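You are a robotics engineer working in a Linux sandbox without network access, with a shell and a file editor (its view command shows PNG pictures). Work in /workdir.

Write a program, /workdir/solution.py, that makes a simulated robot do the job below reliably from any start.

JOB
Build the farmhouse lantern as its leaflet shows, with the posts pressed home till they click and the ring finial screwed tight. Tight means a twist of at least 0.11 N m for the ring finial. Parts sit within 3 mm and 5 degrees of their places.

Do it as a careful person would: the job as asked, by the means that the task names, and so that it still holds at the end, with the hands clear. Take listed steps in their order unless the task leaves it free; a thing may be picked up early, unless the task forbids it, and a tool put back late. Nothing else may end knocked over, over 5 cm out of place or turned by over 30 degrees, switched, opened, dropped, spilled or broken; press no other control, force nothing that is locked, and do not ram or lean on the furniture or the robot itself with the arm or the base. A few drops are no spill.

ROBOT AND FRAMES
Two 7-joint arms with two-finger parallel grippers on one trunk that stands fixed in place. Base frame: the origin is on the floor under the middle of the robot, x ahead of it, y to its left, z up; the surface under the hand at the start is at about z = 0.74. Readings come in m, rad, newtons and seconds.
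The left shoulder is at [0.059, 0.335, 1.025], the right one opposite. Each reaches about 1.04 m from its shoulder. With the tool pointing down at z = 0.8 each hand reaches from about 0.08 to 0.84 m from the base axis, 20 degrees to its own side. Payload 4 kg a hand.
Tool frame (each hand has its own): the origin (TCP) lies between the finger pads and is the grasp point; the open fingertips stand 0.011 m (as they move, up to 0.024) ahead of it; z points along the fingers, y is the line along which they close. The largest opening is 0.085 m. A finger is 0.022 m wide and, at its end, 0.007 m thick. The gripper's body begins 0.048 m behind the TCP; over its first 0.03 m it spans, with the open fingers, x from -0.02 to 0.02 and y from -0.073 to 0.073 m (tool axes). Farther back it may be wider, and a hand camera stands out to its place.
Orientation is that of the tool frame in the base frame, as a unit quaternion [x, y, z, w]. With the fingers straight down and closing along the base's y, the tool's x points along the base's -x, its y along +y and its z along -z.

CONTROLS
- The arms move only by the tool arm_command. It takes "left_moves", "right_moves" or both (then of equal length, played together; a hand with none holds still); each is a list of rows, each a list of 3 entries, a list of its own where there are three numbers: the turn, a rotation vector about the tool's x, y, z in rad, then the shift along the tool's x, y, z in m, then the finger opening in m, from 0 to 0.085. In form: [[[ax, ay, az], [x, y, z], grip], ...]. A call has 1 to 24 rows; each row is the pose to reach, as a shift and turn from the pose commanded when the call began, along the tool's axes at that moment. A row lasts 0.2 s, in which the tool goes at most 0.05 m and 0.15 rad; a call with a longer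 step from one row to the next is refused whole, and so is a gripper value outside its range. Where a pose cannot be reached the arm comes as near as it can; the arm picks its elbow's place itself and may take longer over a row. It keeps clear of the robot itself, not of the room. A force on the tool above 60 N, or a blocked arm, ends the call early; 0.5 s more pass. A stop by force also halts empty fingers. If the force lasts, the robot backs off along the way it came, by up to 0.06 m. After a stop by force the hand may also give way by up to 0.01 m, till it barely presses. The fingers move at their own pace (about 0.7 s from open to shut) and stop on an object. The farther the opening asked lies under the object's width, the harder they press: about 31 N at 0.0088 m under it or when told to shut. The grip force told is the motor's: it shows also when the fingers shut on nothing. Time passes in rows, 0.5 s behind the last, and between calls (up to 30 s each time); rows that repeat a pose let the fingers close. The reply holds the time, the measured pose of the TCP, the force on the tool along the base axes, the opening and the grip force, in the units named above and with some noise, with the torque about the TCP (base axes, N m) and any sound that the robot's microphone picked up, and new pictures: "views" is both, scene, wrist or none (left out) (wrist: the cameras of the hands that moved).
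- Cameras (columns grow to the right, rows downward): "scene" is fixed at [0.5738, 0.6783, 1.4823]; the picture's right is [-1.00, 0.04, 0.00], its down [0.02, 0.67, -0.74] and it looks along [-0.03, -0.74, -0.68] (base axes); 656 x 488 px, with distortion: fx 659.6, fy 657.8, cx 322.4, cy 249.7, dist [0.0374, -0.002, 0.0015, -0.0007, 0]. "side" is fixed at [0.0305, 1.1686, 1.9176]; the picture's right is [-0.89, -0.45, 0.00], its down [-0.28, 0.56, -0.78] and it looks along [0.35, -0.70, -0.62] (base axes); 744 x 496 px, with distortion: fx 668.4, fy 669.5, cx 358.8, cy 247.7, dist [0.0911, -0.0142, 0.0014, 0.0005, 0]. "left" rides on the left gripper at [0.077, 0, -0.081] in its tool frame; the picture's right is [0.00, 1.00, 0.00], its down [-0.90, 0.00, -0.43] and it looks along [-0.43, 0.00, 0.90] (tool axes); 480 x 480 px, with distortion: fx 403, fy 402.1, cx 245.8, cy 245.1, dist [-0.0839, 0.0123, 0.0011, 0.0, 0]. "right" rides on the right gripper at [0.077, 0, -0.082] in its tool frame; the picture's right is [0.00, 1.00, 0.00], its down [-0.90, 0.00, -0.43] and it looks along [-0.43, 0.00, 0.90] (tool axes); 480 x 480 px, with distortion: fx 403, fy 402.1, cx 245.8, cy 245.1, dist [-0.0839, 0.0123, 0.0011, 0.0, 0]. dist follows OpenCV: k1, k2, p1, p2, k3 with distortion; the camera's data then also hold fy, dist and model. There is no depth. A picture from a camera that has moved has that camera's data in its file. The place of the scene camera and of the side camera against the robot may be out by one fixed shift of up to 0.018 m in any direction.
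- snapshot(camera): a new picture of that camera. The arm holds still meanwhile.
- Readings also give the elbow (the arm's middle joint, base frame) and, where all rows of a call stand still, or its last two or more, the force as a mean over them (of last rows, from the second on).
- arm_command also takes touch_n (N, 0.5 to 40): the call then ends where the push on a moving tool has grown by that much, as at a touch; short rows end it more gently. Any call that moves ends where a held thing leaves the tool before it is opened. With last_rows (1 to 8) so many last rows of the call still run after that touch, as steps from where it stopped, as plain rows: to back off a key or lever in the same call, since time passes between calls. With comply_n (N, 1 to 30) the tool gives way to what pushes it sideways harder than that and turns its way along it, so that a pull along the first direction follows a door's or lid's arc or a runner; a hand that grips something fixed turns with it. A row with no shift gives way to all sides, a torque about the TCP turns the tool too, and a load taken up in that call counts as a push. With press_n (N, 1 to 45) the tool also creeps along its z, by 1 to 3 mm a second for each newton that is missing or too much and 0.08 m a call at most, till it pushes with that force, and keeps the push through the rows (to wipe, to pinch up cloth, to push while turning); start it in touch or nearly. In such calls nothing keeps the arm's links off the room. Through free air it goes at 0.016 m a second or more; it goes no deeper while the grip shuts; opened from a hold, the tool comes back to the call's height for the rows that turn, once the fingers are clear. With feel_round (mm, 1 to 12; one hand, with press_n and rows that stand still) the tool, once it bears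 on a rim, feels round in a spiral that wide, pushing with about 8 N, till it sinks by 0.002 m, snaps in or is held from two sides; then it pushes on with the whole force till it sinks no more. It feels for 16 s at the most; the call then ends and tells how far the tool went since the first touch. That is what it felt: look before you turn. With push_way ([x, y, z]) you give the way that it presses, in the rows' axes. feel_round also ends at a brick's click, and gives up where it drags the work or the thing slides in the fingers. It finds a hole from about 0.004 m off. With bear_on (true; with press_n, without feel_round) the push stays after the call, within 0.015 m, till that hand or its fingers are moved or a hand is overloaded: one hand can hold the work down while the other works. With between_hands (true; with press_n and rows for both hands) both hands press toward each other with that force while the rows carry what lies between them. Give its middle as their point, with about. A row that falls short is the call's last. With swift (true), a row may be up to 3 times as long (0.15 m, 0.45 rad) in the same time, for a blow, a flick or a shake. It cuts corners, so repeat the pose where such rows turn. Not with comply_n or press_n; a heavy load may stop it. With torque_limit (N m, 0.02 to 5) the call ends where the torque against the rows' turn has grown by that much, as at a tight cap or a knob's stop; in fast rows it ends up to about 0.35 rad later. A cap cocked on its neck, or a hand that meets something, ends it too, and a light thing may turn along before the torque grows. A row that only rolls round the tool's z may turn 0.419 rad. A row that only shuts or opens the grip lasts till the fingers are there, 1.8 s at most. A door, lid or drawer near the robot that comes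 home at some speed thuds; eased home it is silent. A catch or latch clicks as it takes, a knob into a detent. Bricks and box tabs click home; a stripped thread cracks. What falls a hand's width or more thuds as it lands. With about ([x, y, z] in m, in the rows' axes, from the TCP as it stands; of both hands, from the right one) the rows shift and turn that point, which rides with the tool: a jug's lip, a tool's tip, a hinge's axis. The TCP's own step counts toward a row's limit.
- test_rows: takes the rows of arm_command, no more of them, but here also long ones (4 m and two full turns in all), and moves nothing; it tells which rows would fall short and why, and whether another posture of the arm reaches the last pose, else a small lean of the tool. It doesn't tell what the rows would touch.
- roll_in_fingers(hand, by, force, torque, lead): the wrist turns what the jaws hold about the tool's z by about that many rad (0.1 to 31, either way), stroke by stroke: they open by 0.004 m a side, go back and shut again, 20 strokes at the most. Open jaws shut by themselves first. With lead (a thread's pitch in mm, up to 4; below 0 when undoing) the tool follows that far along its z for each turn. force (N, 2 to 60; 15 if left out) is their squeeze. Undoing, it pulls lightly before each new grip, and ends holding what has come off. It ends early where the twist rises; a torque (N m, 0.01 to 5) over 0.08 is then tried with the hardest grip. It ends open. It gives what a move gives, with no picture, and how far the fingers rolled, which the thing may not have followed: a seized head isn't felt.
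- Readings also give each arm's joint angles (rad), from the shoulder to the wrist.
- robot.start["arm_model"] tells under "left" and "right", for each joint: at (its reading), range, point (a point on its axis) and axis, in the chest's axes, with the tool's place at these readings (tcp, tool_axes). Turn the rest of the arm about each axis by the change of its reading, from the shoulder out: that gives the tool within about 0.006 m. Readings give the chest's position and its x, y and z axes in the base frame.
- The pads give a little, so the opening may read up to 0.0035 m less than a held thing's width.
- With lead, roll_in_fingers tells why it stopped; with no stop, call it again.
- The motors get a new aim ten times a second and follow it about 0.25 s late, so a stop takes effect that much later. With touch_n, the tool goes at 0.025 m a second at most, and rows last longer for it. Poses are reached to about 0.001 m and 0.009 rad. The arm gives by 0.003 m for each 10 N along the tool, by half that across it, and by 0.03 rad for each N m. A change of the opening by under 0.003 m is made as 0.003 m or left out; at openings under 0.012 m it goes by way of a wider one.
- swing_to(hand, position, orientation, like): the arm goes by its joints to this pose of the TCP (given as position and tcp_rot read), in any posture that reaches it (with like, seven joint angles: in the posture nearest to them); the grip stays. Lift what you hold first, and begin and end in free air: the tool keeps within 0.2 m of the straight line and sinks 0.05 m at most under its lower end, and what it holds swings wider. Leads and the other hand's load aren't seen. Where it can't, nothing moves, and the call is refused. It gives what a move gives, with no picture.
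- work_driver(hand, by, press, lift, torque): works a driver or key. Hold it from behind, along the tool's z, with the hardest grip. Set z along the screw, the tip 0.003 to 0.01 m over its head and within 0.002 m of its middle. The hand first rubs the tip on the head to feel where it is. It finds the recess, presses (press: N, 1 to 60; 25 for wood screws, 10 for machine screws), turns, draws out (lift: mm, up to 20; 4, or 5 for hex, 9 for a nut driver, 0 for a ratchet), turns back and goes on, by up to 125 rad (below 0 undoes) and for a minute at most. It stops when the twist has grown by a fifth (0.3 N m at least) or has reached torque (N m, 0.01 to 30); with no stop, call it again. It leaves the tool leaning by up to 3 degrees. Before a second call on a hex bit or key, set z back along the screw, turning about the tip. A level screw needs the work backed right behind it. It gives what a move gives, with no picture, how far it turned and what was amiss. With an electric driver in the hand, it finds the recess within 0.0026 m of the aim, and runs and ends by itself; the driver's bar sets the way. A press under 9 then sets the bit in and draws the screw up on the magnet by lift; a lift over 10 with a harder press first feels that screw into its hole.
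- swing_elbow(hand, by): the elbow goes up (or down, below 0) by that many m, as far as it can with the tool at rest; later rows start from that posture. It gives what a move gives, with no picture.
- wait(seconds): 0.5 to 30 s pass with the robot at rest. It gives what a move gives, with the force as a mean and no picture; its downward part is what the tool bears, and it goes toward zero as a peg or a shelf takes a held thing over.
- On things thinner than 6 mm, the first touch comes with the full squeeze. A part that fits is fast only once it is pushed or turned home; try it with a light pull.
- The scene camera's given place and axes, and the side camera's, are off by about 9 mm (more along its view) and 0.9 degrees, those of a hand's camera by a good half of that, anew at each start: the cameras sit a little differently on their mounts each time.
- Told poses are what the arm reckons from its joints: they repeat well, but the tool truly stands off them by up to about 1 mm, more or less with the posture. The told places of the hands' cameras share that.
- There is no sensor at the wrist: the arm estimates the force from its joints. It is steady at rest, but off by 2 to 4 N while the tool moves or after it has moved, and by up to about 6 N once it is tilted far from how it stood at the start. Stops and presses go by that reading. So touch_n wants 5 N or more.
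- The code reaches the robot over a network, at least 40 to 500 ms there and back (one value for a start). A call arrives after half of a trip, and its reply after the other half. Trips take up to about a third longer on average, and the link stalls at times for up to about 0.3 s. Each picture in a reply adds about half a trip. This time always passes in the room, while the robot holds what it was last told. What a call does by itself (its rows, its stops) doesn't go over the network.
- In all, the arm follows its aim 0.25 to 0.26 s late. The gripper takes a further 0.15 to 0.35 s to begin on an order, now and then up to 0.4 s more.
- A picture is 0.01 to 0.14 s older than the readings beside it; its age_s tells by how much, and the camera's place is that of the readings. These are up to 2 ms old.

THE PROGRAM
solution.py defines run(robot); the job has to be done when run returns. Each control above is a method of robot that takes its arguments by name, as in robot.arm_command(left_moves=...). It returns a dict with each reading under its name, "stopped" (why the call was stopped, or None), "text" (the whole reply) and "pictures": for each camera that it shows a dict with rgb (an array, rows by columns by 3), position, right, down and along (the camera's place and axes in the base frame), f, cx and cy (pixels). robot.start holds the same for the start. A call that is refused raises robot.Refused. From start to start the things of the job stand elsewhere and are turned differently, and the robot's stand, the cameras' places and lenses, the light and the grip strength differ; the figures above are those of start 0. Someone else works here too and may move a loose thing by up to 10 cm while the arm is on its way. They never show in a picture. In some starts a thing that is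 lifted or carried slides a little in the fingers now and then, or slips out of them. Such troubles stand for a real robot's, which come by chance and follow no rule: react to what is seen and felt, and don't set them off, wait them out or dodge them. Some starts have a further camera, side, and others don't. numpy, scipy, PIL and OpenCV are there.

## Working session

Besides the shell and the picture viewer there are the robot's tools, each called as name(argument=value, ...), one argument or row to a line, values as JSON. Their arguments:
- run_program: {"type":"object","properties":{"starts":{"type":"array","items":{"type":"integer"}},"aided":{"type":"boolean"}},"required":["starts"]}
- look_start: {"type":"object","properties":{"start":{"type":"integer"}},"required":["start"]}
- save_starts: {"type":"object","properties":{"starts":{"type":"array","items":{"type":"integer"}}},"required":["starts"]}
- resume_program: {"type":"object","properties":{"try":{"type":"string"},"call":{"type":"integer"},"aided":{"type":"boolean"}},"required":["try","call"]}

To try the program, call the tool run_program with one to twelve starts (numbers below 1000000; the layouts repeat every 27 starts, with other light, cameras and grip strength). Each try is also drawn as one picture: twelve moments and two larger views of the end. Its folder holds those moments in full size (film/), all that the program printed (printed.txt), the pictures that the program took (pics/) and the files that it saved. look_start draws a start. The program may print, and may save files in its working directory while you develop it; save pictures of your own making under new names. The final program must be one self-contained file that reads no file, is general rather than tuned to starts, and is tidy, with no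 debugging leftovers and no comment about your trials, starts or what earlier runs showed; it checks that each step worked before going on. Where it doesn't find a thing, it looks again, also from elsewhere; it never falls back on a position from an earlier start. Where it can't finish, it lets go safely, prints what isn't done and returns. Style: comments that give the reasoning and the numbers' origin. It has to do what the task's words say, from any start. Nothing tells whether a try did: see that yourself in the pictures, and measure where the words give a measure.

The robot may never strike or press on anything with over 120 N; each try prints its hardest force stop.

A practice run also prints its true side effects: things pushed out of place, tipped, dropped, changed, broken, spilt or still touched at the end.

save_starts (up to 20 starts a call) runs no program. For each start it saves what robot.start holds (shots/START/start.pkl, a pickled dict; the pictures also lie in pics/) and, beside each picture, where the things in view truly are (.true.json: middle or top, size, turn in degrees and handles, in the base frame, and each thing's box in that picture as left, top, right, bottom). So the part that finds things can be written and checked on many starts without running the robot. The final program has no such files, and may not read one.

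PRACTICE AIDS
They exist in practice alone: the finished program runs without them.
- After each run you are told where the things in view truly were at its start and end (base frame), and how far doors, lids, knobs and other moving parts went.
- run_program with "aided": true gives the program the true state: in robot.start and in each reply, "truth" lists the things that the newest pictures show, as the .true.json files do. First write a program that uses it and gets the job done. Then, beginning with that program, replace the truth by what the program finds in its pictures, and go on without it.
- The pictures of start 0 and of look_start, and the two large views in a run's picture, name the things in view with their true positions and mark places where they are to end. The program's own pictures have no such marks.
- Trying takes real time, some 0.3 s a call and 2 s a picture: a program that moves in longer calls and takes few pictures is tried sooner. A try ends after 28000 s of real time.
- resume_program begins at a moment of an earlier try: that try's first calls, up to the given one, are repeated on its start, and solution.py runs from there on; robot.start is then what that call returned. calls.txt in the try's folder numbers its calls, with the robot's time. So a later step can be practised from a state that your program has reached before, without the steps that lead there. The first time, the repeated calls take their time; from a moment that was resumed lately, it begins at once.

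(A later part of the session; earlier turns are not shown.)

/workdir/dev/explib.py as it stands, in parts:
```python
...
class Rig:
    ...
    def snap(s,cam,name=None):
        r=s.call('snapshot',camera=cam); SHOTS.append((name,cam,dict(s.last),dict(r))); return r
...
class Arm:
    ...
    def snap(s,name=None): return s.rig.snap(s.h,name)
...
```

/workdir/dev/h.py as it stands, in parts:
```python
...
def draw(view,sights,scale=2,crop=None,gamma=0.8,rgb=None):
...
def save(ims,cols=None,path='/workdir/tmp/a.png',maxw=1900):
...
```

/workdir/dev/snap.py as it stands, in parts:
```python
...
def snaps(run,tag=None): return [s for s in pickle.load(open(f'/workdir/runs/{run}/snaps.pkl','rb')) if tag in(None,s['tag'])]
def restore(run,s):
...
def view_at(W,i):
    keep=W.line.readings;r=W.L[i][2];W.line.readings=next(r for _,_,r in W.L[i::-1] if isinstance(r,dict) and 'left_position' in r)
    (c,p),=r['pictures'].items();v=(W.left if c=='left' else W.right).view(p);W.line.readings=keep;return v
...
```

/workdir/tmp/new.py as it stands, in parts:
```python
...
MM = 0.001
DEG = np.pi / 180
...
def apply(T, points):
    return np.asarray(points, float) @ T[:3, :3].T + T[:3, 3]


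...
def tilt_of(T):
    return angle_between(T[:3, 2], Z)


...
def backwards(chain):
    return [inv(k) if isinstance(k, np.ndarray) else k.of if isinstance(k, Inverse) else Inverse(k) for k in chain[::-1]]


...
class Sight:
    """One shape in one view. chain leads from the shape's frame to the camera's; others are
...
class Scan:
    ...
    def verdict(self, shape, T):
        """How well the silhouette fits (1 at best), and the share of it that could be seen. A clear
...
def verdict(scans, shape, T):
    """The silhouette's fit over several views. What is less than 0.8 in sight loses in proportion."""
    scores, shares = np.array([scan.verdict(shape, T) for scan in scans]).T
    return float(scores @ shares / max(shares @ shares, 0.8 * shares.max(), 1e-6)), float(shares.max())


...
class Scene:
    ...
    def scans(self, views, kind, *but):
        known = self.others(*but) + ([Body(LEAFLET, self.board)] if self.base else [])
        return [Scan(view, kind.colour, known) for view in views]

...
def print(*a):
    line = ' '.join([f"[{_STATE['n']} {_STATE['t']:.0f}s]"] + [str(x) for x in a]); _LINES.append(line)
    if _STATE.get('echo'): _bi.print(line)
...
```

```bash
cd /workdir; cat src/e_find.py; sed -n 1,225p src/c_parts.py
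```

```text
# ------------------------------------------------------------------------------------------
# Finding parts by their colour and their silhouette
# ------------------------------------------------------------------------------------------

def ramp(x, zero, one):
    return np.clip((x - zero) / (one - zero), 0, 1)


def colours(image):
    """How white, black and green each pixel is, from 0 to 1. Hue and brightness are taken as
    logarithms against the wooden board in the same picture, which cancels the camera's cast
    and exposure. Against the board the table is 0.65 less warm and the white parts 0.35 less."""
    r, g, b = np.log(image + 6).transpose(2, 0, 1)
    warm, red, light = r - b, r - g, (r + g + b) / 3
    lit = light > np.percentile(light, 90) - 0.9
    wood = lit & (warm > 0.33) & (red > 0.1)
    ground = wood | (lit & (warm < -0.08))
    green = ramp(g - np.maximum(r, b), 0.0, 0.1) * ramp(g - (r + b) / 2, 0.1, 0.18)
    warm = warm - (np.median(warm[wood]) if wood.mean() > 0.03 else 0.48)
    red = red - (np.median(red[wood]) if wood.mean() > 0.03 else 0.17)
    light = light - np.median(light[ground] if ground.mean() > 0.05 else light[lit])
    no_wood, no_table = ramp(red, -0.035, -0.075), ramp(warm, -0.56, -0.47)
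    # Black faces that mirror the lamps are nearly as bright as the table in the shade.
    black = np.maximum(ramp(light, -0.85, -1.15), no_wood * ramp(light, -0.42 + 0.15 * no_table, -0.62 + 0.15 * no_table))
    white = no_wood * no_table * ramp(light, -0.8, -0.55)
    return {"white": white * (1 - green), "black": black * (1 - green), "green": green, "any": np.maximum.reduce([white, black, green])}


def silhouette(view, solids, T, size, corner=(0, 0), scale=1.0):
    """A mask of the pixels that solids cover, in a window of the picture at some scale."""
    mask = np.zeros((size[1], size[0]), np.uint8)
    points = apply(inv(view.T) @ T, np.vstack([solid.corners for solid in solids]))
    pixels = np.round(((view.pixels(points) + 0.5 - corner) * scale - 0.5) * 8).astype(np.int32)
    first = 0
    for solid in solids:
        these = slice(first, first + len(solid.corners))
        first = these.stop
        if points[these, 2].max() > 0.01:
            cv2.fillConvexPoly(mask, cv2.convexHull(pixels[these]), 1, cv2.LINE_8, 3)
    return mask


def grown(mask, by):
    return cv2.dilate(mask, cv2.getStructuringElement(cv2.MORPH_ELLIPSE, (2 * by + 1, 2 * by + 1)))


class Scan:
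    """What one view says about a colour: +1 where it shows, -1 where it doesn't, and 0 where
    the robot or a body that is accounted for may hide it."""

    GRAIN = 1.5 * MM   # the size of a pixel at which silhouettes are compared

    def __init__(self, view, colour, bodies):
        self.view = view
        covered = sum(silhouette(view, body.solids, body.T, view.size) for body in view.screens + list(bodies))
        self.known = 1 - grown((covered + np.zeros(view.size[::-1], np.uint8) > 0).astype(np.uint8), 2).astype(np.float32)
        self.signs = (2 * view.colours[colour] - 1).astype(np.float32) * self.known

    def window(self, image, corner, size, scale):
        M = np.array([[1, 0, corner[0] * scale], [0, 1, corner[1] * scale]]) / scale + [[0, 0, 0.5 / scale - 0.5]] * 2
        return cv2.warpAffine(image, M, tuple(size), flags=cv2.INTER_LINEAR | cv2.WARP_INVERSE_MAP)

    def template(self, shape, T):
        """Weights that sum to 1/2 inside the silhouette and to -1/2 in a band round it."""
        points = apply(inv(self.view.T) @ T, shape.corners)
        pixels = self.view.pixels(points)
        if points[:, 2].min() < 0.03 or (pixels.max(0) < 0).any() or (pixels.min(0) > self.view.size).any():
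            return None
        scale = min(1.0, points[:, 2].mean() / self.view.focal[0] / self.GRAIN)
        corner = pixels.min(0) - 6 / scale
        size = (np.ptp(pixels, axis=0) * scale + 12).astype(int)
        inner = silhouette(self.view, shape.solids, T, size, corner, scale)
        band = grown(inner, 4) - grown(inner, 1)
        return (inner / inner.sum() - band / band.sum()).astype(np.float32) / 2, corner, size, scale

    def verdict(self, shape, T):
        """How well the silhouette fits (1 at best), and the share of it that could be seen. A clear
        band counts only as far as the inside shows too."""
        made = self.template(shape, T)
        if made is None:
            return 0.0, 0.0
        weights, *frame = made
        known = self.window(self.known, *frame)
        inside, both = (np.maximum(weights, 0) * known).sum(), (np.abs(weights) * known).sum()
        share = min(both, 2.5 * inside)
        return float((weights * self.window(self.signs, *frame)).sum() * share / max(both, 1e-6)), float(share)

    def slide(self, shape, T, reach):
        """The best score within reach of a pose, sliding on the level, and the pose that has it."""
        made = self.template(shape, T)
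        if made is None:
            return 0.0, T
        weights, corner, size, scale = made
        rim = int(reach / self.GRAIN)
        area = self.window(self.signs, corner - rim / scale, size + 2 * rim, scale)
        _, score, _, best = cv2.minMaxLoc(cv2.matchTemplate(area, weights, cv2.TM_CCORR))
        middle = apply(T, shape.middle)
        moved = self.view.on_plane(self.view.project(middle) + (np.array(best) - rim) / scale, middle[2])[0]
        return score, shift(moved - middle) @ T

    def promising(self, shape, T, reach):
        """Whether there is enough of the colour near a pose to make up half the silhouette."""
        made = self.template(shape, T)
        if made is None:
            return False
        weights, corner, size, scale = made
        rim = int(reach / self.GRAIN) + (size.max() - size) // 2
        return (self.window(self.signs, corner - rim / scale, size + 2 * rim, scale) > 0).sum() > 0.45 * (weights > 0).sum()


def verdict(scans, shape, T):
    """The silhouette's fit over several views. What is less than 0.8 in sight loses in proportion."""
    scores, shares = np.array([scan.verdict(shape, T) for scan in scans]).T
    return float(scores @ shares / max(shares @ shares, 0.8 * shares.max(), 1e-6)), float(shares.max())


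# ------------------------------------------------------------------------------------------
# The kit. All measures are in mm, taken from close pictures of the parts and from the jaws.
# ------------------------------------------------------------------------------------------

PITCH = 52.0          # sockets, dowels and panels lie this far from the lantern's axis
POST_LENGTH = 130.0   # from shoulder to top, without tenon and dowel
CHIMNEY_TOP = 65.3    # above the roof's lip
DISC_SEAT = 66.1      # the disc's underside is rounded off, and stands that much higher
STUD_TOP = 83.0
CORNERS = [(a * PITCH, b * PITCH) for a in (1, -1) for b in (1, -1)]


def base_shape():
    """Origin: the middle of the top face."""
    s = Shape()
    s.loft(rectangle(68, 68, -24), rectangle(68, 68, 0), "high")
    s.loft(circle(27.8, -12), circle(27.8, 0), "high", hole=True)
    for x, y in CORNERS:
        s.loft(rectangle(6.4, 6.4, -12, x, y), rectangle(6.4, 6.4, 0, x, y), "high", hole=True)
    return s


def holder_shape():
    s = Shape(dark=True)
    s.loft(circle(27, 0), circle(27, 26))
    s.dark = False
    s.loft(circle(24, 4), circle(24, 26), "high", hole=True)
    return s


def wreath_shape():
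    s = Shape(dark=True, leaves=4)
    s.torus(37, 8, shift(0, 0, 8), 96)
    return s


def candle_shape():
    s = Shape()
    s.loft(circle(23.4, 0), circle(23.4, 78))
    return s


def post_shape():
    """Origin: the shoulder over the tenon. Each side has a groove 7.2 wide and 4 deep."""
    s = Shape()
    side = np.array([[10, -10, 0], [10, -3.6, 0], [6, -3.6, 0], [6, 3.6, 0], [10, 3.6, 0]])
    loop = np.vstack([apply(turn(Z * k * np.pi / 2), side) for k in range(4)])
    s.loft(loop, loop + Z * POST_LENGTH, solid=False)
    for x, y, _ in rectangle(6.8, 6.8, 0):
        s.solid(box(3.2, 3.2, 0, POST_LENGTH, x, y))
    s.solid(box(6, 6, 0, POST_LENGTH))
    s.loft(rectangle(5.5, 5.5, -11), rectangle(6, 6, 0), "low sides")
    s.loft(circle(4, POST_LENGTH), circle(4, POST_LENGTH + 8), "sides")
    s.solid(circle(4, POST_LENGTH + 8, count=8), circle(2.5, POST_LENGTH + 11, count=8))
    return s


def panel_shape():
    """Origin: the middle of the lower edge; x is across. Bars 10.5 x 6, diagonals 7 x 4."""
    s = Shape(dark=True)
    outline = np.array([(0, -43.5, 0), (0, 43.5, 0), (0, 45.5, 2), (0, 45.5, 129), (0, -45.5, 129), (0, -45.5, 2)])
    s.loft(outline - 3 * X, outline + 3 * X, solid=False)
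    for sign in (1, -1):
        for window in ([(-31, -54), (31, -54), (0, -6.4)], [(35, -47.3), (35, 47.3), (4.2, 0)]):
            loop = np.array([(0, sign * y, 64.5 + sign * z) for y, z in window])
            for i, half in enumerate((3, 2, 2)):
                a, b = loop[i], loop[(i + 1) % 3]
                for face in (X, -X):
                    s.edge(a + half * face, b + half * face, np.cross(X, b - a), face)
        s.solid(box(3, 5, 2, 129, 0, sign * 40.5))
        s.solid(box(3, 43.5, 59.5 + sign * 59.5, 69.5 + sign * 59.5))
        s.solid([(x, sign * y, 64.5 + y * 54.5 / 35.5 + z) for x in (2, -2) for y in (35.5, -35.5) for z in (6.4, -6.4)])
    return s


def frame_shape():
    s = Shape()
    s.loft(rectangle(68, 68, 0), rectangle(68, 68, 12), solid=False)
    s.loft(rectangle(40, 40, 0), rectangle(40, 40, 12), "high", hole=True)
    for x, y in CORNERS:
        s.loft(circle(4.55, 0, x, y), circle(4.55, 12, x, y), "high", hole=True)
    for side in (54, -54):
        s.solid(box(68, 14, 0, 12, 0, side))
        s.solid(box(14, 68, 0, 12, side, 0))
    return s


def roof_shape():
    """Origin: the middle of the lip's underside."""
    s = Shape(dark=True)
    eave, verge, neck = rectangle(56, 56, 8), rectangle(56, 56, 11.5), rectangle(16, 16, 42)
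    s.loft(rectangle(38.7, 38.7, 0), rectangle(38.7, 38.7, 8), "low sides")
    s.loft(eave, verge, "low sides", above=neck)
    s.loft(verge, neck, "low sides", below=eave)
    s.loft(neck, rectangle(16, 16, CHIMNEY_TOP), "high sides")
    s.dark = False
    s.loft(circle(3, CHIMNEY_TOP), circle(3, STUD_TOP - 1), "sides")
    return s


def disc_shape():
    s = Shape()
    s.loft(circle(25, 1), circle(25, 8.5), above=circle(23.5, 10))
    s.loft(circle(25, 8.5), circle(23.5, 10), "high", below=circle(25, 1))
    s.loft(circle(3.5, 0), circle(3.5, 10), "high", hole=True)
    return s


def finial_shape():
    """Origin: the middle of the foot's underside; the ring lies in the x-z plane."""
    s = Shape(dark=True)
    s.torus(18, 3.3, shift(0, 0, 32.3) @ turn(X * np.pi / 2), 48)
    s.loft(circle(11, 0, count=48), circle(8, 13.5, count=48))
    return s


def fingertip(opening):
    """How far the fingertips stand ahead of the TCP: they swing on links 57 mm long."""
    return (24 - 57 + np.sqrt(57 ** 2 - (opening / MM / 2 - 6) ** 2)) * MM


class Grasp:
    """T is the tool's pose in the part's frame; cost is how much less sure it is than the best."""

    def __init__(self, T, width, cost):
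        self.T, self.width, self.cost = T, width, cost


def pinch(point, closing, width, bites, leans, approach=-Z, cost=0.0):
    """Grasps that shut along closing on a point, with the fingertips so far beyond it (the first
    of the bites is best), and the hand leaning about that line by these degrees, either way."""
    grasps = []
    for way in (closing, -closing):
        square = pose(np.c_[np.cross(way, approach), way, approach], np.array(point) * MM)
        for lean in sorted({sign * lean for lean in leans for sign in (1, -1)}):
            for rank, bite in enumerate(bites):
                T = square @ turn(Y * lean * DEG) @ shift(0, 0, bite * MM - fingertip(width * MM))
                grasps.append(Grasp(T, width * MM, cost + 0.5 * rank + (lean / 25) ** 2))
    return grasps


class Kind:
    """What is known of one sort of part beforehand.
    turns:   how many turns about its z leave it the same (0: it is round)
    rests:   the directions in it that can point down when it lies still, the proper one first
    grasps:  those in which it can be set into the lantern
    lifts:   further grasps, for when it has fallen over
    entry:   how far above its seat it first meets the lantern
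    feet:    the points that meet the lantern first
    early:   how far above its seat the way straight down ends
    play:    how far it can sit off the middle of its seat
    cant:    by how many degrees it can lean there, which helps an arm at full stretch"""

    def __init__(self, name, shape, colour, turns, rests, grasps=(), lifts=(), entry=0.0, feet=((0, 0, 0),), early=0.0,
                 play=0.5, cant=3.0):
        self.name, self.shape, self.colour, self.turns = name, shape, colour, turns
        self.grasps, self.lifts = list(grasps), list(lifts) + list(grasps)
        self.rests = [swing(unit(down), -Z) for down in rests]
        self.entry, self.feet, self.early, self.play = entry * MM, np.array(feet) * MM, early * MM, play * MM
        self.cant = cant * DEG
        self.spins = np.array([turn(Z * 2 * np.pi * k / (turns or 24)) for k in range(turns or 24)])

    @property
    def on_board(self):
        """Lots of ways to leave it on the bare board, the best lot first. What is tall and thin
        stands only in a rack. What lies is easiest to take again if its top points away from the robot."""
        size = np.ptp(self.shape.corners, axis=0)
        standing = [turn(Z * yaw * DEG) for yaw in range(0, 360 // (self.turns or 360), 30)] * int(size[2] < 4 * size.min())
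        lying = [turn(Z * yaw * DEG) @ rest for yaw in range(0, 360, 30) for rest in self.rests[1:]]
        return [lot for lot in (standing, [T for T in lying if unit(T[:2, 2])[0] > 0.4], lying) if lot]

    def nearest(self, T, like):
        """The pose that puts the part where T does, turned about its axis to be most like another."""
        yaw = yaw_of(inv(T) @ like)
        return T @ turn(Z * (yaw - wrap(yaw, 2 * np.pi / self.turns) if self.turns else yaw))


SLIGHT, STEEP = (0, 7, 14, 22), (0, 7, 14, 22, 30, 40, 50)

BASE = Kind("base", base_shape(), "white", 4, [-Z])
HOLDER = Kind("candle holder", holder_shape(), "black", 0, [-Z, X],
              pinch((0, 0, 21), Y, 54, (5, 3), SLIGHT),
              pinch((0, 0, 13), Y, 54, (8,), STEEP, X) + pinch((0, 0, 5), Y, 54, (4,), STEEP, Z),
              entry=12, play=0.8)
# The finger inside the wreath meets the holder's rim, so the wreath drops the last 12.5 mm.
WREATH = Kind("wreath", wreath_shape(), "green", 0, [-Z],
              pinch((0, 37, 8), Y, 18, (4, 2.5), SLIGHT), entry=16, early=12.5, play=3)
CANDLE = Kind("candle", candle_shape(), "white", 0, [-Z, X],
              pinch((0, 0, 58), Y, 46.7, (16, 10), STEEP),
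              pinch((0, 0, 14), Y, 46.7, (10,), SLIGHT, X) + pinch((0, 0, 45), Y, 46.7, (10,), STEEP, X),
              entry=22.5)
POST = Kind("post", post_shape(), "white", 4, [-Z, X],
            pinch((0, 0, 110), Y, 20, (18,), STEEP),
            pinch((0, 0, 45), Y, 20, (7, 4), SLIGHT, X) + pinch((0, 0, 20), Y, 20, (6, 3), SLIGHT, X, cost=1),
            entry=11, feet=[(0, 0, -11)], play=0.3)
PANEL = Kind("panel", panel_shape(), "black", 2, [-Z, X],
             pinch((0, 0, 122), X, 6, (14,), STEEP),
             pinch((0, 0, 5), Z, 10, (2,), (0,), X, cost=1) + pinch((0, 40.5, 55), Y, 10, (2,), (0,), X)
             + pinch((0, -40.5, 55), Y, 10, (2,), (0,), X),
             entry=POST_LENGTH, feet=[(0, 43, 0), (0, -43, 0)])
FRAME = Kind("top frame", frame_shape(), "white", 4, [-Z],
             pinch((0, 54, 7), Y, 28, (3.5, 1.5, 0), SLIGHT + (30,)),
             entry=11, feet=[(x, y, 0) for x, y in CORNERS])
ROOF = Kind("roof", roof_shape(), "black", 4, [-Z, (0.8, 0, 0.6)],
            pinch((0, 0, 56), Y, 32, (8, 5), STEEP + (65, 80, 95)),
            entry=8, feet=rectangle(38, 38, 0), play=1.2)
DISC = Kind("disc", disc_shape(), "white", 0, [-Z],
            pinch((0, 0, 5), Y, 50, (5, 3, 1.5), SLIGHT), entry=STUD_TOP - DISC_SEAT)
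# The finial is taken from above by the faces of its ring; where it lies, across the ring, to be
# set on from the side. Lying, it tips by 9 degrees. Its thread begins 1.1 mm inside its foot.
RING = 32.3 * Z
ASTRIDE = pinch(RING, Y, 6.6, (17,), (0,))
ACROSS = [grasp for skew in (0, 15, -15, 30, -30, 40, -40)
          for grasp in pinch(RING, apply(turn(Y * skew * DEG), X), 42.6, (4, 3, 2), (0, 9, 18), Y, cost=1 + abs(skew) / 30)]
# In a tight corner it is lifted by the wire, with one finger in the ring, whose pad bears on its edges.
TIPPED = turn(X * 8.8 * DEG)
BY_WIRE = [grasp for way in (apply(turn(Y * skew * DEG), Z) for skew in range(-120, 121, 30))
           for grasp in pinch(RING + 15.5 * way, apply(TIPPED, way), 11.5, (3, 2, 1.2), (0, 12), apply(TIPPED, Y), cost=3)]
# With the camera on the side of its foot, the hand would meet the roof.
FINIAL = Kind("ring finial", finial_shape(), "black", 2, [-Z, apply(TIPPED, Y)],
              ASTRIDE + [grasp for grasp in ACROSS if grasp.T[2, 0] > 0],
              BY_WIRE + [grasp for grasp in ACROSS if grasp.T[2, 0] < 0],
              entry=1.1, play=0.3, cant=4.5)
```

```bash
cd /workdir; cat dev/s17.py; cat dev/snap.py; cat dev/wrap.py
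```

```text
exec(open('/workdir/dev/snap.py').read())
ims=[]
for arg in sys.argv[1:]:
    run,n=arg.split(':');n=int(n);s=[s for s in snaps(run,'check') if s['n']==n][0]
    W=restore(run,s);p=W.part;v=view_at(W,n);T,e=W.scene.refine(p.kind,p.T,[v],[p],spread=2.5*MM)
    S=Sight(v,p.kind.shape,backwards(v.chain)+[T]);print(arg,round(e,2),apply(T,p.kind.shape.middle),T[:3,2],T[:3,1])
    ims.append(cv2.resize(draw(v,[S],3,'auto',0.6),(420,420)))
save(ims,3)
exec(open('/workdir/dev/h.py').read())
sys.path.insert(0,'/workdir/dev')
import rl,functools
KINDS={k.name:k for k in (BASE,HOLDER,WREATH,CANDLE,POST,PANEL,FRAME,ROOF,DISC,FINIAL)}
class Done(BaseException): pass
@functools.lru_cache(1)
def tape(run): return rl.load(run)
def snaps(run,tag=None): return [s for s in pickle.load(open(f'/workdir/runs/{run}/snaps.pkl','rb')) if tag in(None,s['tag'])]
def restore(run,s):
    L=tape(run);W=Builder(Still(L[0][2]));sc=W.scene
    W.line.readings=next(r for _,_,r in L[s['n']::-1] if isinstance(r,dict) and 'left_position' in r)
    for h,m,o in zip(W.hands,s['mounts'],s['orders']): h.mount,h.order=m,o;h.note_aim(None)
    sc.board,sc.wary=s['board'],s['wary'];sc.parts=[Part(KINDS[k],T.copy()) for k,_,T,_ in s['parts']];sc.base=sc.parts[s['base']]
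    for p,(_,host,_,w) in zip(sc.parts,s['parts']):
        p.width=w;p.host=host and {'base':sc.base,'left':W.left,'right':W.right}[host]
        if p.host in W.hands: p.host.load=p
    for p in sc.fitted():
        under={ROOF:FRAME,DISC:ROOF,FINIAL:ROOF,WREATH:HOLDER,CANDLE:HOLDER}.get(p.kind);p.anchor=sc.fitted(under)[0] if under else sc.base
    sc.stands=[Body(STANDS[KINDS[k]],T) for k,T in s['stands']]
    W.seat=s['seat'] and Seat(KINDS[s['seat'][0]],sc.parts[s['seat'][1]],s['seat'][2])
    W.part=None if s['part'] is None else sc.parts[s['part']];W.L=L
    return W
def view_at(W,i):
    keep=W.line.readings;r=W.L[i][2];W.line.readings=next(r for _,_,r in W.L[i::-1] if isinstance(r,dict) and 'left_position' in r)
    (c,p),=r['pictures'].items();v=(W.left if c=='left' else W.right).view(p);W.line.readings=keep;return v
def truth_at(W,i):
    t=W.L[i][2].get('truth',[]);return t['things'] if isinstance(t,dict) else t


# ---- development wrapper: records replies, logs inner results ----
import pickle as _pk, time as _tm, traceback as _tb, builtins as _bi
np.set_printoptions(precision=2, suppress=True, linewidth=200)
_LOG = []; _STATE = {'t': 0, 'n': 0, 'truth': {}, 'pic': 0}
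def _six(T): s = to_six(T); return np.r_[s[:3] / DEG, s[3:] / MM]
_LINES = []
def print(*a):
    line = ' '.join([f"[{_STATE['n']} {_STATE['t']:.0f}s]"] + [str(x) for x in a]); _LINES.append(line)
    if _STATE.get('echo'): _bi.print(line)
_TRUE = {'base':'lantern base','candle holder':'candle holder','wreath':'boxwood candle ring','candle':'pillar candle','post':'corner post','panel':'cross panel','top frame':'top frame','roof':'lantern roof','disc':'roof disc','ring finial':'ring finial'}
def _vs(kind, T):
    L = _STATE['truth'].get(_TRUE[kind.name])
    if not L: return ''
    c = apply(T, kind.shape.middle); t = min(L, key=lambda t: norm(np.array(t['centre']) - c))
    return f"vs truth {np.round((c - t['centre']) * 1000, 1)} tilt {tilt_of(T) / DEG:.1f}/{t['tilt']}"
class _Rec:
    def __init__(s, robot):
        s._r = robot; s.start = robot.start; s.Refused = robot.Refused; s._keep('start', {}, robot.start)
    def _keep(s, name, kw, r):
        _STATE['t'] = r.get('t', _STATE['t'])
        if 'truth' in r:
            t = r['truth']; t = t['things'] if isinstance(t, dict) else t; seen = {}
            for k in t: seen.setdefault(k['name'], []).append(k)
            _STATE['truth'] = seen
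        c = dict(r)
        c['pictures'] = {n: {**p, 'rgb': None} for n, p in (r.get('pictures') or {}).items()}
        _LOG.append((name, kw, c))
    def __getattr__(s, name):
        def f(**kw):
            _STATE['n'] += 1
            try: r = getattr(s._r, name)(**kw)
            except s.Refused as e:
                _LOG.append((name, kw, str(e))); raise
            s._keep(name, kw, r)
            odd = [l for l in r['text'].split('\n') if l.startswith('heard') or 'reach' in l]
            if r.get('stopped') or odd:
                h = kw.get('hand') or ('left' if 'left_moves' in kw else 'right')
                print('    ', name, h, (r.get('stopped') or '')[:50], odd or '', 'F', r.get(h + '_force'))
            return r
        return f
def _after(cls, name, say):
    old = getattr(cls, name)
    def new(self, *a, **k):
        t = _tm.process_time(); r = old(self, *a, **k); m = say(self, r, _tm.process_time() - t, *a, **k)
        if m: print('    ', name, m)
        return r
    setattr(cls, name, new)
def _desc(T): return f"lean {angle_between(T[:3,2],-Z)/DEG:.0f} cam {heading(T[:3,0])/DEG:.0f} at {T[:3,3]}"
_after(Scene, 'calibrate', lambda s, r, t, v: f"{r:.2f} {_vs(BASE, s.base.T)} yaw {yaw_of(s.base.T)/DEG:.2f}")
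_after(Scene, 'seek', lambda s, r, t, kind, *a, **k: f"{kind.name} {len(r)} {t:.1f}s " + '; '.join(_vs(kind, T) for T in r))
_after(Scene, 'refine_askew', lambda s, r, t, kind, T, v, but=(), spread=None: spread and f"{kind.name} edges {r[1]:.2f} colour {np.round(verdict(s.scans(v, kind, *but), kind.shape, r[0]), 2)} moved {_six(inv(T) @ r[0])} {_vs(kind, r[0])}")
_after(Worker, 'gauge_held', lambda s, r, t, p, *a: f"{p.kind.name} agree {r.agreement:.2f} lantern {r.lantern:.2f} slid {_six(r.grip @ inv(p.local))} base {_six(inv(s.scene.base.T) @ r.base.T)[2:]} {t:.1f}s")
_after(Gauge, 'measure', lambda s, r, t, v, re: _STATE.update(last=f"agree {s.agreement:.2f} lantern {s.lantern:.2f} base {_six(inv(s.scene.base.T) @ s.base.T)[2:]}"))
def _feet(p, seat):
    G = seat.home(p.T); d = (apply(p.T, p.kind.feet) - apply(G, p.kind.feet)) * 1000
    return f"feet {d[np.argmax(norm(d[:, :2]))]} turn {rotvec(inv(G) @ p.T) / DEG}"
_after(Worker, 'align', lambda s, r, t, p, seat, **k: _feet(p, seat) + ' ' + _vs(p.kind, p.T))
_after(Worker, 'sink', lambda s, r, t, p, seat, a: _feet(p, seat))
_after(Worker, 'viewpoint', lambda s, r, t, plan, *a: f"{plan.hand.other.name} {_desc(r[0]) if r else None} {t:.1f}s")
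_after(Worker, 'approach', lambda s, r, t, plan: f"{plan.hand.name} take {_desc(plan.take.back.tools[0])} | leave {_desc(plan.leave.T @ plan.grasp.T)}")
_after(Worker, 'take', lambda s, r, t, plan: f"width {plan.part.width * 1000:.1f} in hand {_six(plan.part.local @ plan.grasp.T)}")
_after(Hand, 'swing_to', lambda s, r, t, T, q: (not r or np.abs(s.joints - q).max() > 0.25 or apart(s.T, T)[0] > 0.003) and f"{s.name} {r} posture off {s.joints - q} pose {_six(inv(T) @ s.T)}")
_after(Worker, 'gauge_free', lambda s, r, t, p, seat, *v: f"{p.kind.name} {r} {_STATE['last']} error {_six(seat.error(p.T))} " + (f"to go {seat.to_go(p.T) * 1000:.2f} yaw {yaw_of(p.T) / DEG:.0f} " if p.kind is FINIAL else '') + _vs(p.kind, p.T))
_after(Worker, 'reach_in', lambda s, r, t, *a: f"{r.name} {_desc(r.T)}")
_after(Worker, 'move_aside', lambda s, r, t, p: f"{p.kind.name} to {p.T[:3, 3]} {_vs(p.kind, p.T)}")
_after(Scene, 'follow_lantern', lambda s, r, t, v: f"{r} {_vs(BASE, s.base.T)} {t:.1f}s")
_after(Hand, 'roll', lambda s, r, t, a, step, **k: f"{a / DEG:.0f} {k or ''} -> {r} at {s.rolled / DEG:.0f} z {s.T[2, 3] * 1000:.1f} F {s.reading('force')} M {s.reading('moment')} open {s.opening * 1000:.1f}")
_after(Hand, 'press', lambda s, r, t, f, **k: f"{f} at {s.T[:3, 3] * 1000} F {s.reading('force')} M {s.reading('moment')}")
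_SNAPS = []
def _snap(W, tag, part=None, seat=None, **more):
    sc = W.scene; P = sc.parts
    def ix(p): return P.index(p) if p in P else None
    seat = seat or getattr(W, 'seat', None)
    _SNAPS.append(dict(tag=tag, n=_STATE['n'], board=sc.board.copy(), wary=sc.wary, base=ix(sc.base), part=ix(part), more=more,
        parts=[(p.kind.name, p.host and (p.host.name if p.host in W.hands else 'base'), p.local.copy(), p.width) for p in P],
        stands=[(next(k.name for k, v in STANDS.items() if v is b.solids), b.T) for b in sc.stands],
        seat=seat and (seat.kind.name, ix(seat.anchor), seat.offset), mounts=[h.mount.copy() for h in W.hands], orders=[h.order for h in W.hands]))
def _before(cls, name, do):
    old = getattr(cls, name)
    def new(self, *a, **k):
        do(self, *a, **k); return old(self, *a, **k)
    setattr(cls, name, new)
_before(Worker, 'gauge_held', lambda W, p, seat, *a, **k: _snap(W, 'held', p, seat))
_before(Worker, 'gauge_free', lambda W, p, seat, v, *a, **k: _snap(W, 'free', p, seat))
_before(Worker, 'check_on', lambda W, p, v: _snap(W, 'check', p))
_before(Worker, 'find_lantern', lambda W: _snap(W, 'lantern'))
_before(Worker, 'move_aside', lambda W, p, *a, **k: _snap(W, 'aside', p))
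_before(Builder, 'fetch', lambda W, seat: _snap(W, 'fetch', None, seat))
_before(Builder, 'recover', lambda W, a: _snap(W, 'recover'))
_run = run
def run(robot):
    try: _run(_Rec(robot))
    except Exception: _LINES.append(_tb.format_exc()); _bi.print(_tb.format_exc()[-200:])
    finally:
        if not _STATE.get('offline'):
            _pk.dump(_LOG, open('log.pkl', 'wb')); _pk.dump(_SNAPS, open('snaps.pkl', 'wb')); open('log.txt', 'w').write('\n'.join(_LINES) + '\n')
            _bi.print('mishaps', sum('     ' not in l and 'done:' not in l for l in _LINES), '|', _LINES[-1][:100])
```

```bash
cd /workdir; cat > dev/s30.py <<'EOF'
# overlay of refine (red/green) and refine_askew for check snaps
exec(open('/workdir/dev/snap.py').read())
ims=[]
for arg in sys.argv[1:]:
    run,n=arg.split(':');n=int(n);s=[s for s in snaps(run,'check') if s['n']==n][0]
    W=restore(run,s);p=W.part;v=view_at(W,n)
    for f in (W.scene.refine,W.scene.refine_askew):
        T,e=f(p.kind,p.T,[v],[p],spread=2.5*MM)
        S=Sight(v,p.kind.shape,backwards(v.chain)+[T]);print(arg,f.__name__,round(e,2),apply(T,p.kind.shape.middle),'tilt',round(tilt_of(T)/DEG,1),np.round(verdict(W.scene.scans([v],p.kind,p),p.kind.shape,T),2))
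        ims.append(cv2.resize(draw(v,[S],3,'auto',0.6),(420,420)))
save(ims,4)
EOF
OMP_NUM_THREADS=1 python3 dev/s30.py 027_start172:265 027_start172:307 027_start188:44 027_start188:116
```

```text
027_start172:265 refine 0.69 [0.72  0.306 0.812] tilt 0.2 [0.78 1.  ]
027_start172:265 refine_askew 0.88 [0.72  0.298 0.822] tilt 9.9 [0.71 1.  ]
027_start172:307 refine 0.68 [0.655 0.306 0.812] tilt 0.1 [0.76 1.  ]
027_start172:307 refine_askew 0.86 [0.655 0.296 0.817] tilt 7.8 [0.72 1.  ]
027_start188:44 refine 0.33 [ 0.699 -0.272  0.761] tilt 0.0 [0.21 0.69]
027_start188:44 refine_askew 0.33 [ 0.699 -0.272  0.761] tilt 0.0 [0.21 0.69]
027_start188:116 refine 0.43 [ 0.684 -0.267  0.762] tilt 0.0 [0.75 0.73]
027_start188:116 refine_askew 0.43 [ 0.684 -0.267  0.762] tilt 0.0 [0.75 0.73]
```

View /workdir/tmp/a.png

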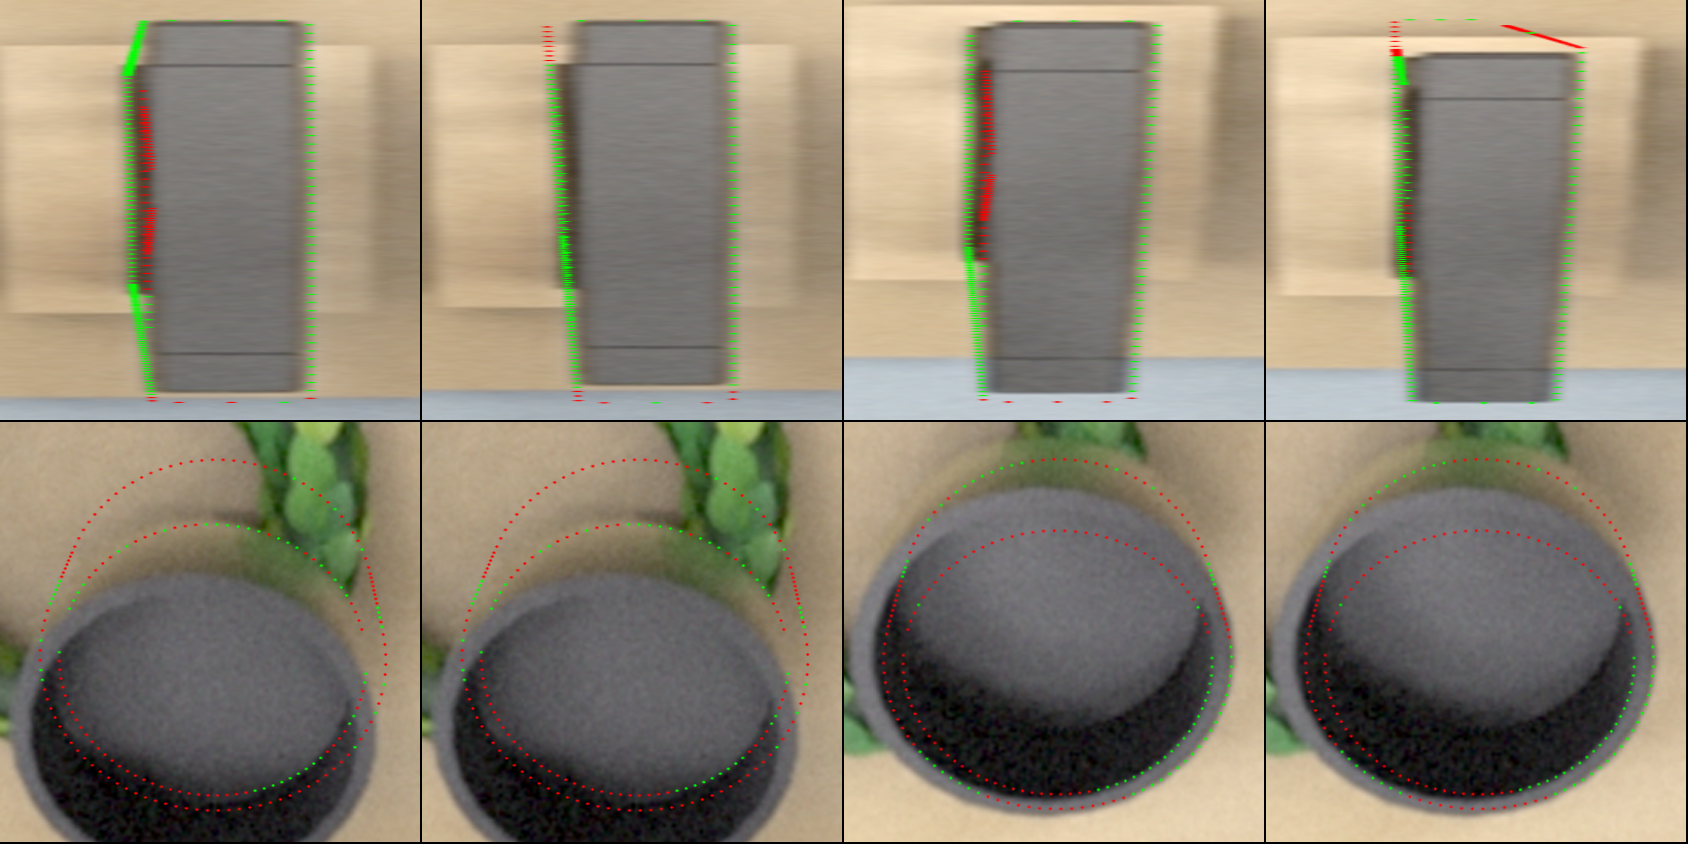

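```bash
cd /workdir; cat > dev/s31.py <<'EOF'
exec(open('/workdir/dev/snap.py').read())
import glob
for run in sorted(glob.glob('/workdir/runs/027_*')):
    run=run.split('/')[-1];out=[]
    for s in snaps(run):
        if s['tag'] in('held','free') and s['seat'] and s['seat'][0] in('wreath','candle'):
            out+=[np.round(T[:2,3]*1000,1).tolist() for k,h,T,_ in s['parts'] if k=='candle holder' and h=='base']
    print(run,out)
EOF
OMP_NUM_THREADS=1 python3 dev/s31.py; cat dev/s13.py
```

```text
027_start162 [[-0.2, -0.2], [-0.0, -0.1], [0.0, -0.1], [0.1, -0.1], [0.0, -0.0], [0.2, -0.1], [0.3, -0.0], [-0.1, -0.2]]
027_start167 [[0.8, -0.2], [0.8, -0.2], [0.9, -0.4], [0.9, -0.5], [0.8, -0.2], [0.8, -0.2], [0.8, -0.2], [0.4, -0.2]]
027_start171 [[-0.4, 0.1], [-0.0, 0.0], [0.1, -0.1], [0.1, 0.0], [0.0, 0.2], [0.0, 0.2], [0.1, 0.2], [0.1, 0.3], [0.2, 0.3]]
027_start172 [[0.3, -0.1], [0.4, -0.1], [0.5, -0.1], [0.6, -0.1], [0.6, -0.1], [0.8, -0.2], [0.8, -0.2], [0.8, -0.0]]
027_start173 [[-0.0, -0.7], [0.5, -0.7], [0.6, -0.8], [0.7, -0.8], [0.6, -0.6], [0.7, -0.5], [0.6, -0.5], [0.4, -0.5]]
027_start175 [[-0.2, -0.0], [-0.1, 0.0], [-0.1, 0.1], [-0.0, 0.2], [-0.0, 0.1], [-1.5, 2.3], [-1.9, 2.5], [-1.6, 2.7], [-2.4, 4.0]]
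027_start177 [[-0.6, -0.6], [-0.5, -0.3], [-0.4, -0.3], [-0.3, -0.3], [-0.3, -0.3], [-0.1, -0.4], [0.1, -0.6], [-0.4, -0.5]]
027_start178 [[0.6, 0.3], [0.6, 0.3], [0.6, 0.1], [0.6, 0.1], [0.6, 0.2], [0.5, 0.2], [0.8, 0.2], [0.7, 0.3]]
027_start179 [[0.2, -0.3], [0.3, -0.2], [0.4, -0.3], [0.4, -0.2], [0.5, -0.2], [0.5, -0.2], [0.6, -0.3], [0.6, -0.3], [0.7, 0.0]]
027_start183 [[0.2, 0.1], [0.3, 0.1], [0.4, 0.0], [0.4, -0.0], [0.3, 0.2], [0.4, 0.2], [0.3, 0.1], [0.2, 0.1]]
027_start186 [[0.5, 0.1], [0.9, 0.1], [0.9, -0.1], [0.9, 0.1], [0.9, 0.2], [1.0, 0.3], [1.0, 0.3], [1.3, 0.3], [0.4, 0.4]]
027_start188 [[-0.5, 0.1], [-0.3, 0.2], [-0.3, 0.1], [-0.3, 0.2], [-0.3, 0.2], [-1.7, 2.0], [-1.9, 2.7], [-2.0, 2.9], [-2.0, 3.0], [-1.9, 3.0], [-1.6, 3.3], [-1.8, 3.4], [-1.7, 3.3], [-2.2, 4.0], [-2.2, 4.1], [-1.9, 4.6], [-1.6, 4.9], [-1.4, 4.3], [-1.4, 4.2], [-0.7, 4.0], [-0.2, 4.2]]
exec(open('/workdir/dev/snap.py').read())
run=sys.argv[1];ims=[]
for s in snaps(run,'held'):
    if str(s['n']) not in sys.argv[2:]: continue
    W=restore(run,s);part=W.part;views=[view_at(W,s['n']-1),view_at(W,s['n'])]
    G=W.gauge_held(part,W.seat,views);S=G.sights(views);allS=sum(S.values(),[]);fit(allS,(2,1.5,1.5))
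    feet=apply(product(G.chains[part]),part.kind.feet)
    for v in views:
        p=v.project(feet);lo=np.maximum(p.min(0)-45,0).astype(int);hi=np.minimum(p.max(0)+45,480).astype(int)
        ims.append(draw(v,allS,5,(lo[0],lo[1],hi[0],hi[1]),0.6))
save(ims,2)
```

```bash
cd /workdir; grep -n "candle " runs/027_start175/log.txt | grep -v holder | cut -c1-170 | head -20; OMP_NUM_THREADS=1 python3 dev/s13.py 027_start188 200 204
```

```text
6:[16 68s]      seek candle 1 1.7s 
49:[73 208s]      refine_askew candle edges 0.90 colour [0.94 0.96] moved [ 0.04 -0.11  0.77 -0.84  0.09 -0.13] 
50:[75 212s]      refine_askew candle edges 0.92 colour [0.91 0.9 ] moved [ 0.02 -0.05 -1.87  0.07 -0.26  0.29] 
51:[77 215s]      refine_askew candle edges 0.89 colour [0.83 0.78] moved [-0.03 -0.06 -0.84 -0.29  0.23 -0.08] 
53:[83 223s]      gauge_held candle agree 0.78 lantern 0.89 slid [-0.07  0.2   0.01 -0.01 -0.06  0.11] base [-0.01 -0.06  0.2   0.  ] 1.1s
55:[87 228s]      gauge_held candle agree 0.77 lantern 0.94 slid [ 0.03  0.17 -0.01  0.04  0.02 -0.06] base [-0.02  0.34 -0.05  0.03] 1.2s
59:[91 234s]      gauge_held candle agree 0.77 lantern 0.85 slid [-0.01  0.02 -0.    0.    0.    0.01] base [ 0.01 -0.01 -0.3  -0.08] 1.2s
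63:[96 243s]      gauge_held candle agree 0.84 lantern 0.92 slid [ 0.02  0.07  0.04  0.    0.01 -0.04] base [-0.   -0.05  0.16 -0.12] 1.2s
65:[100 250s]      gauge_free candle True agree 0.91 lantern 0.92 base [ 0.02  0.14 -0.4   0.01] error [-0.04  0.4   0.    0.82  1.88 -0.4 ] 
```

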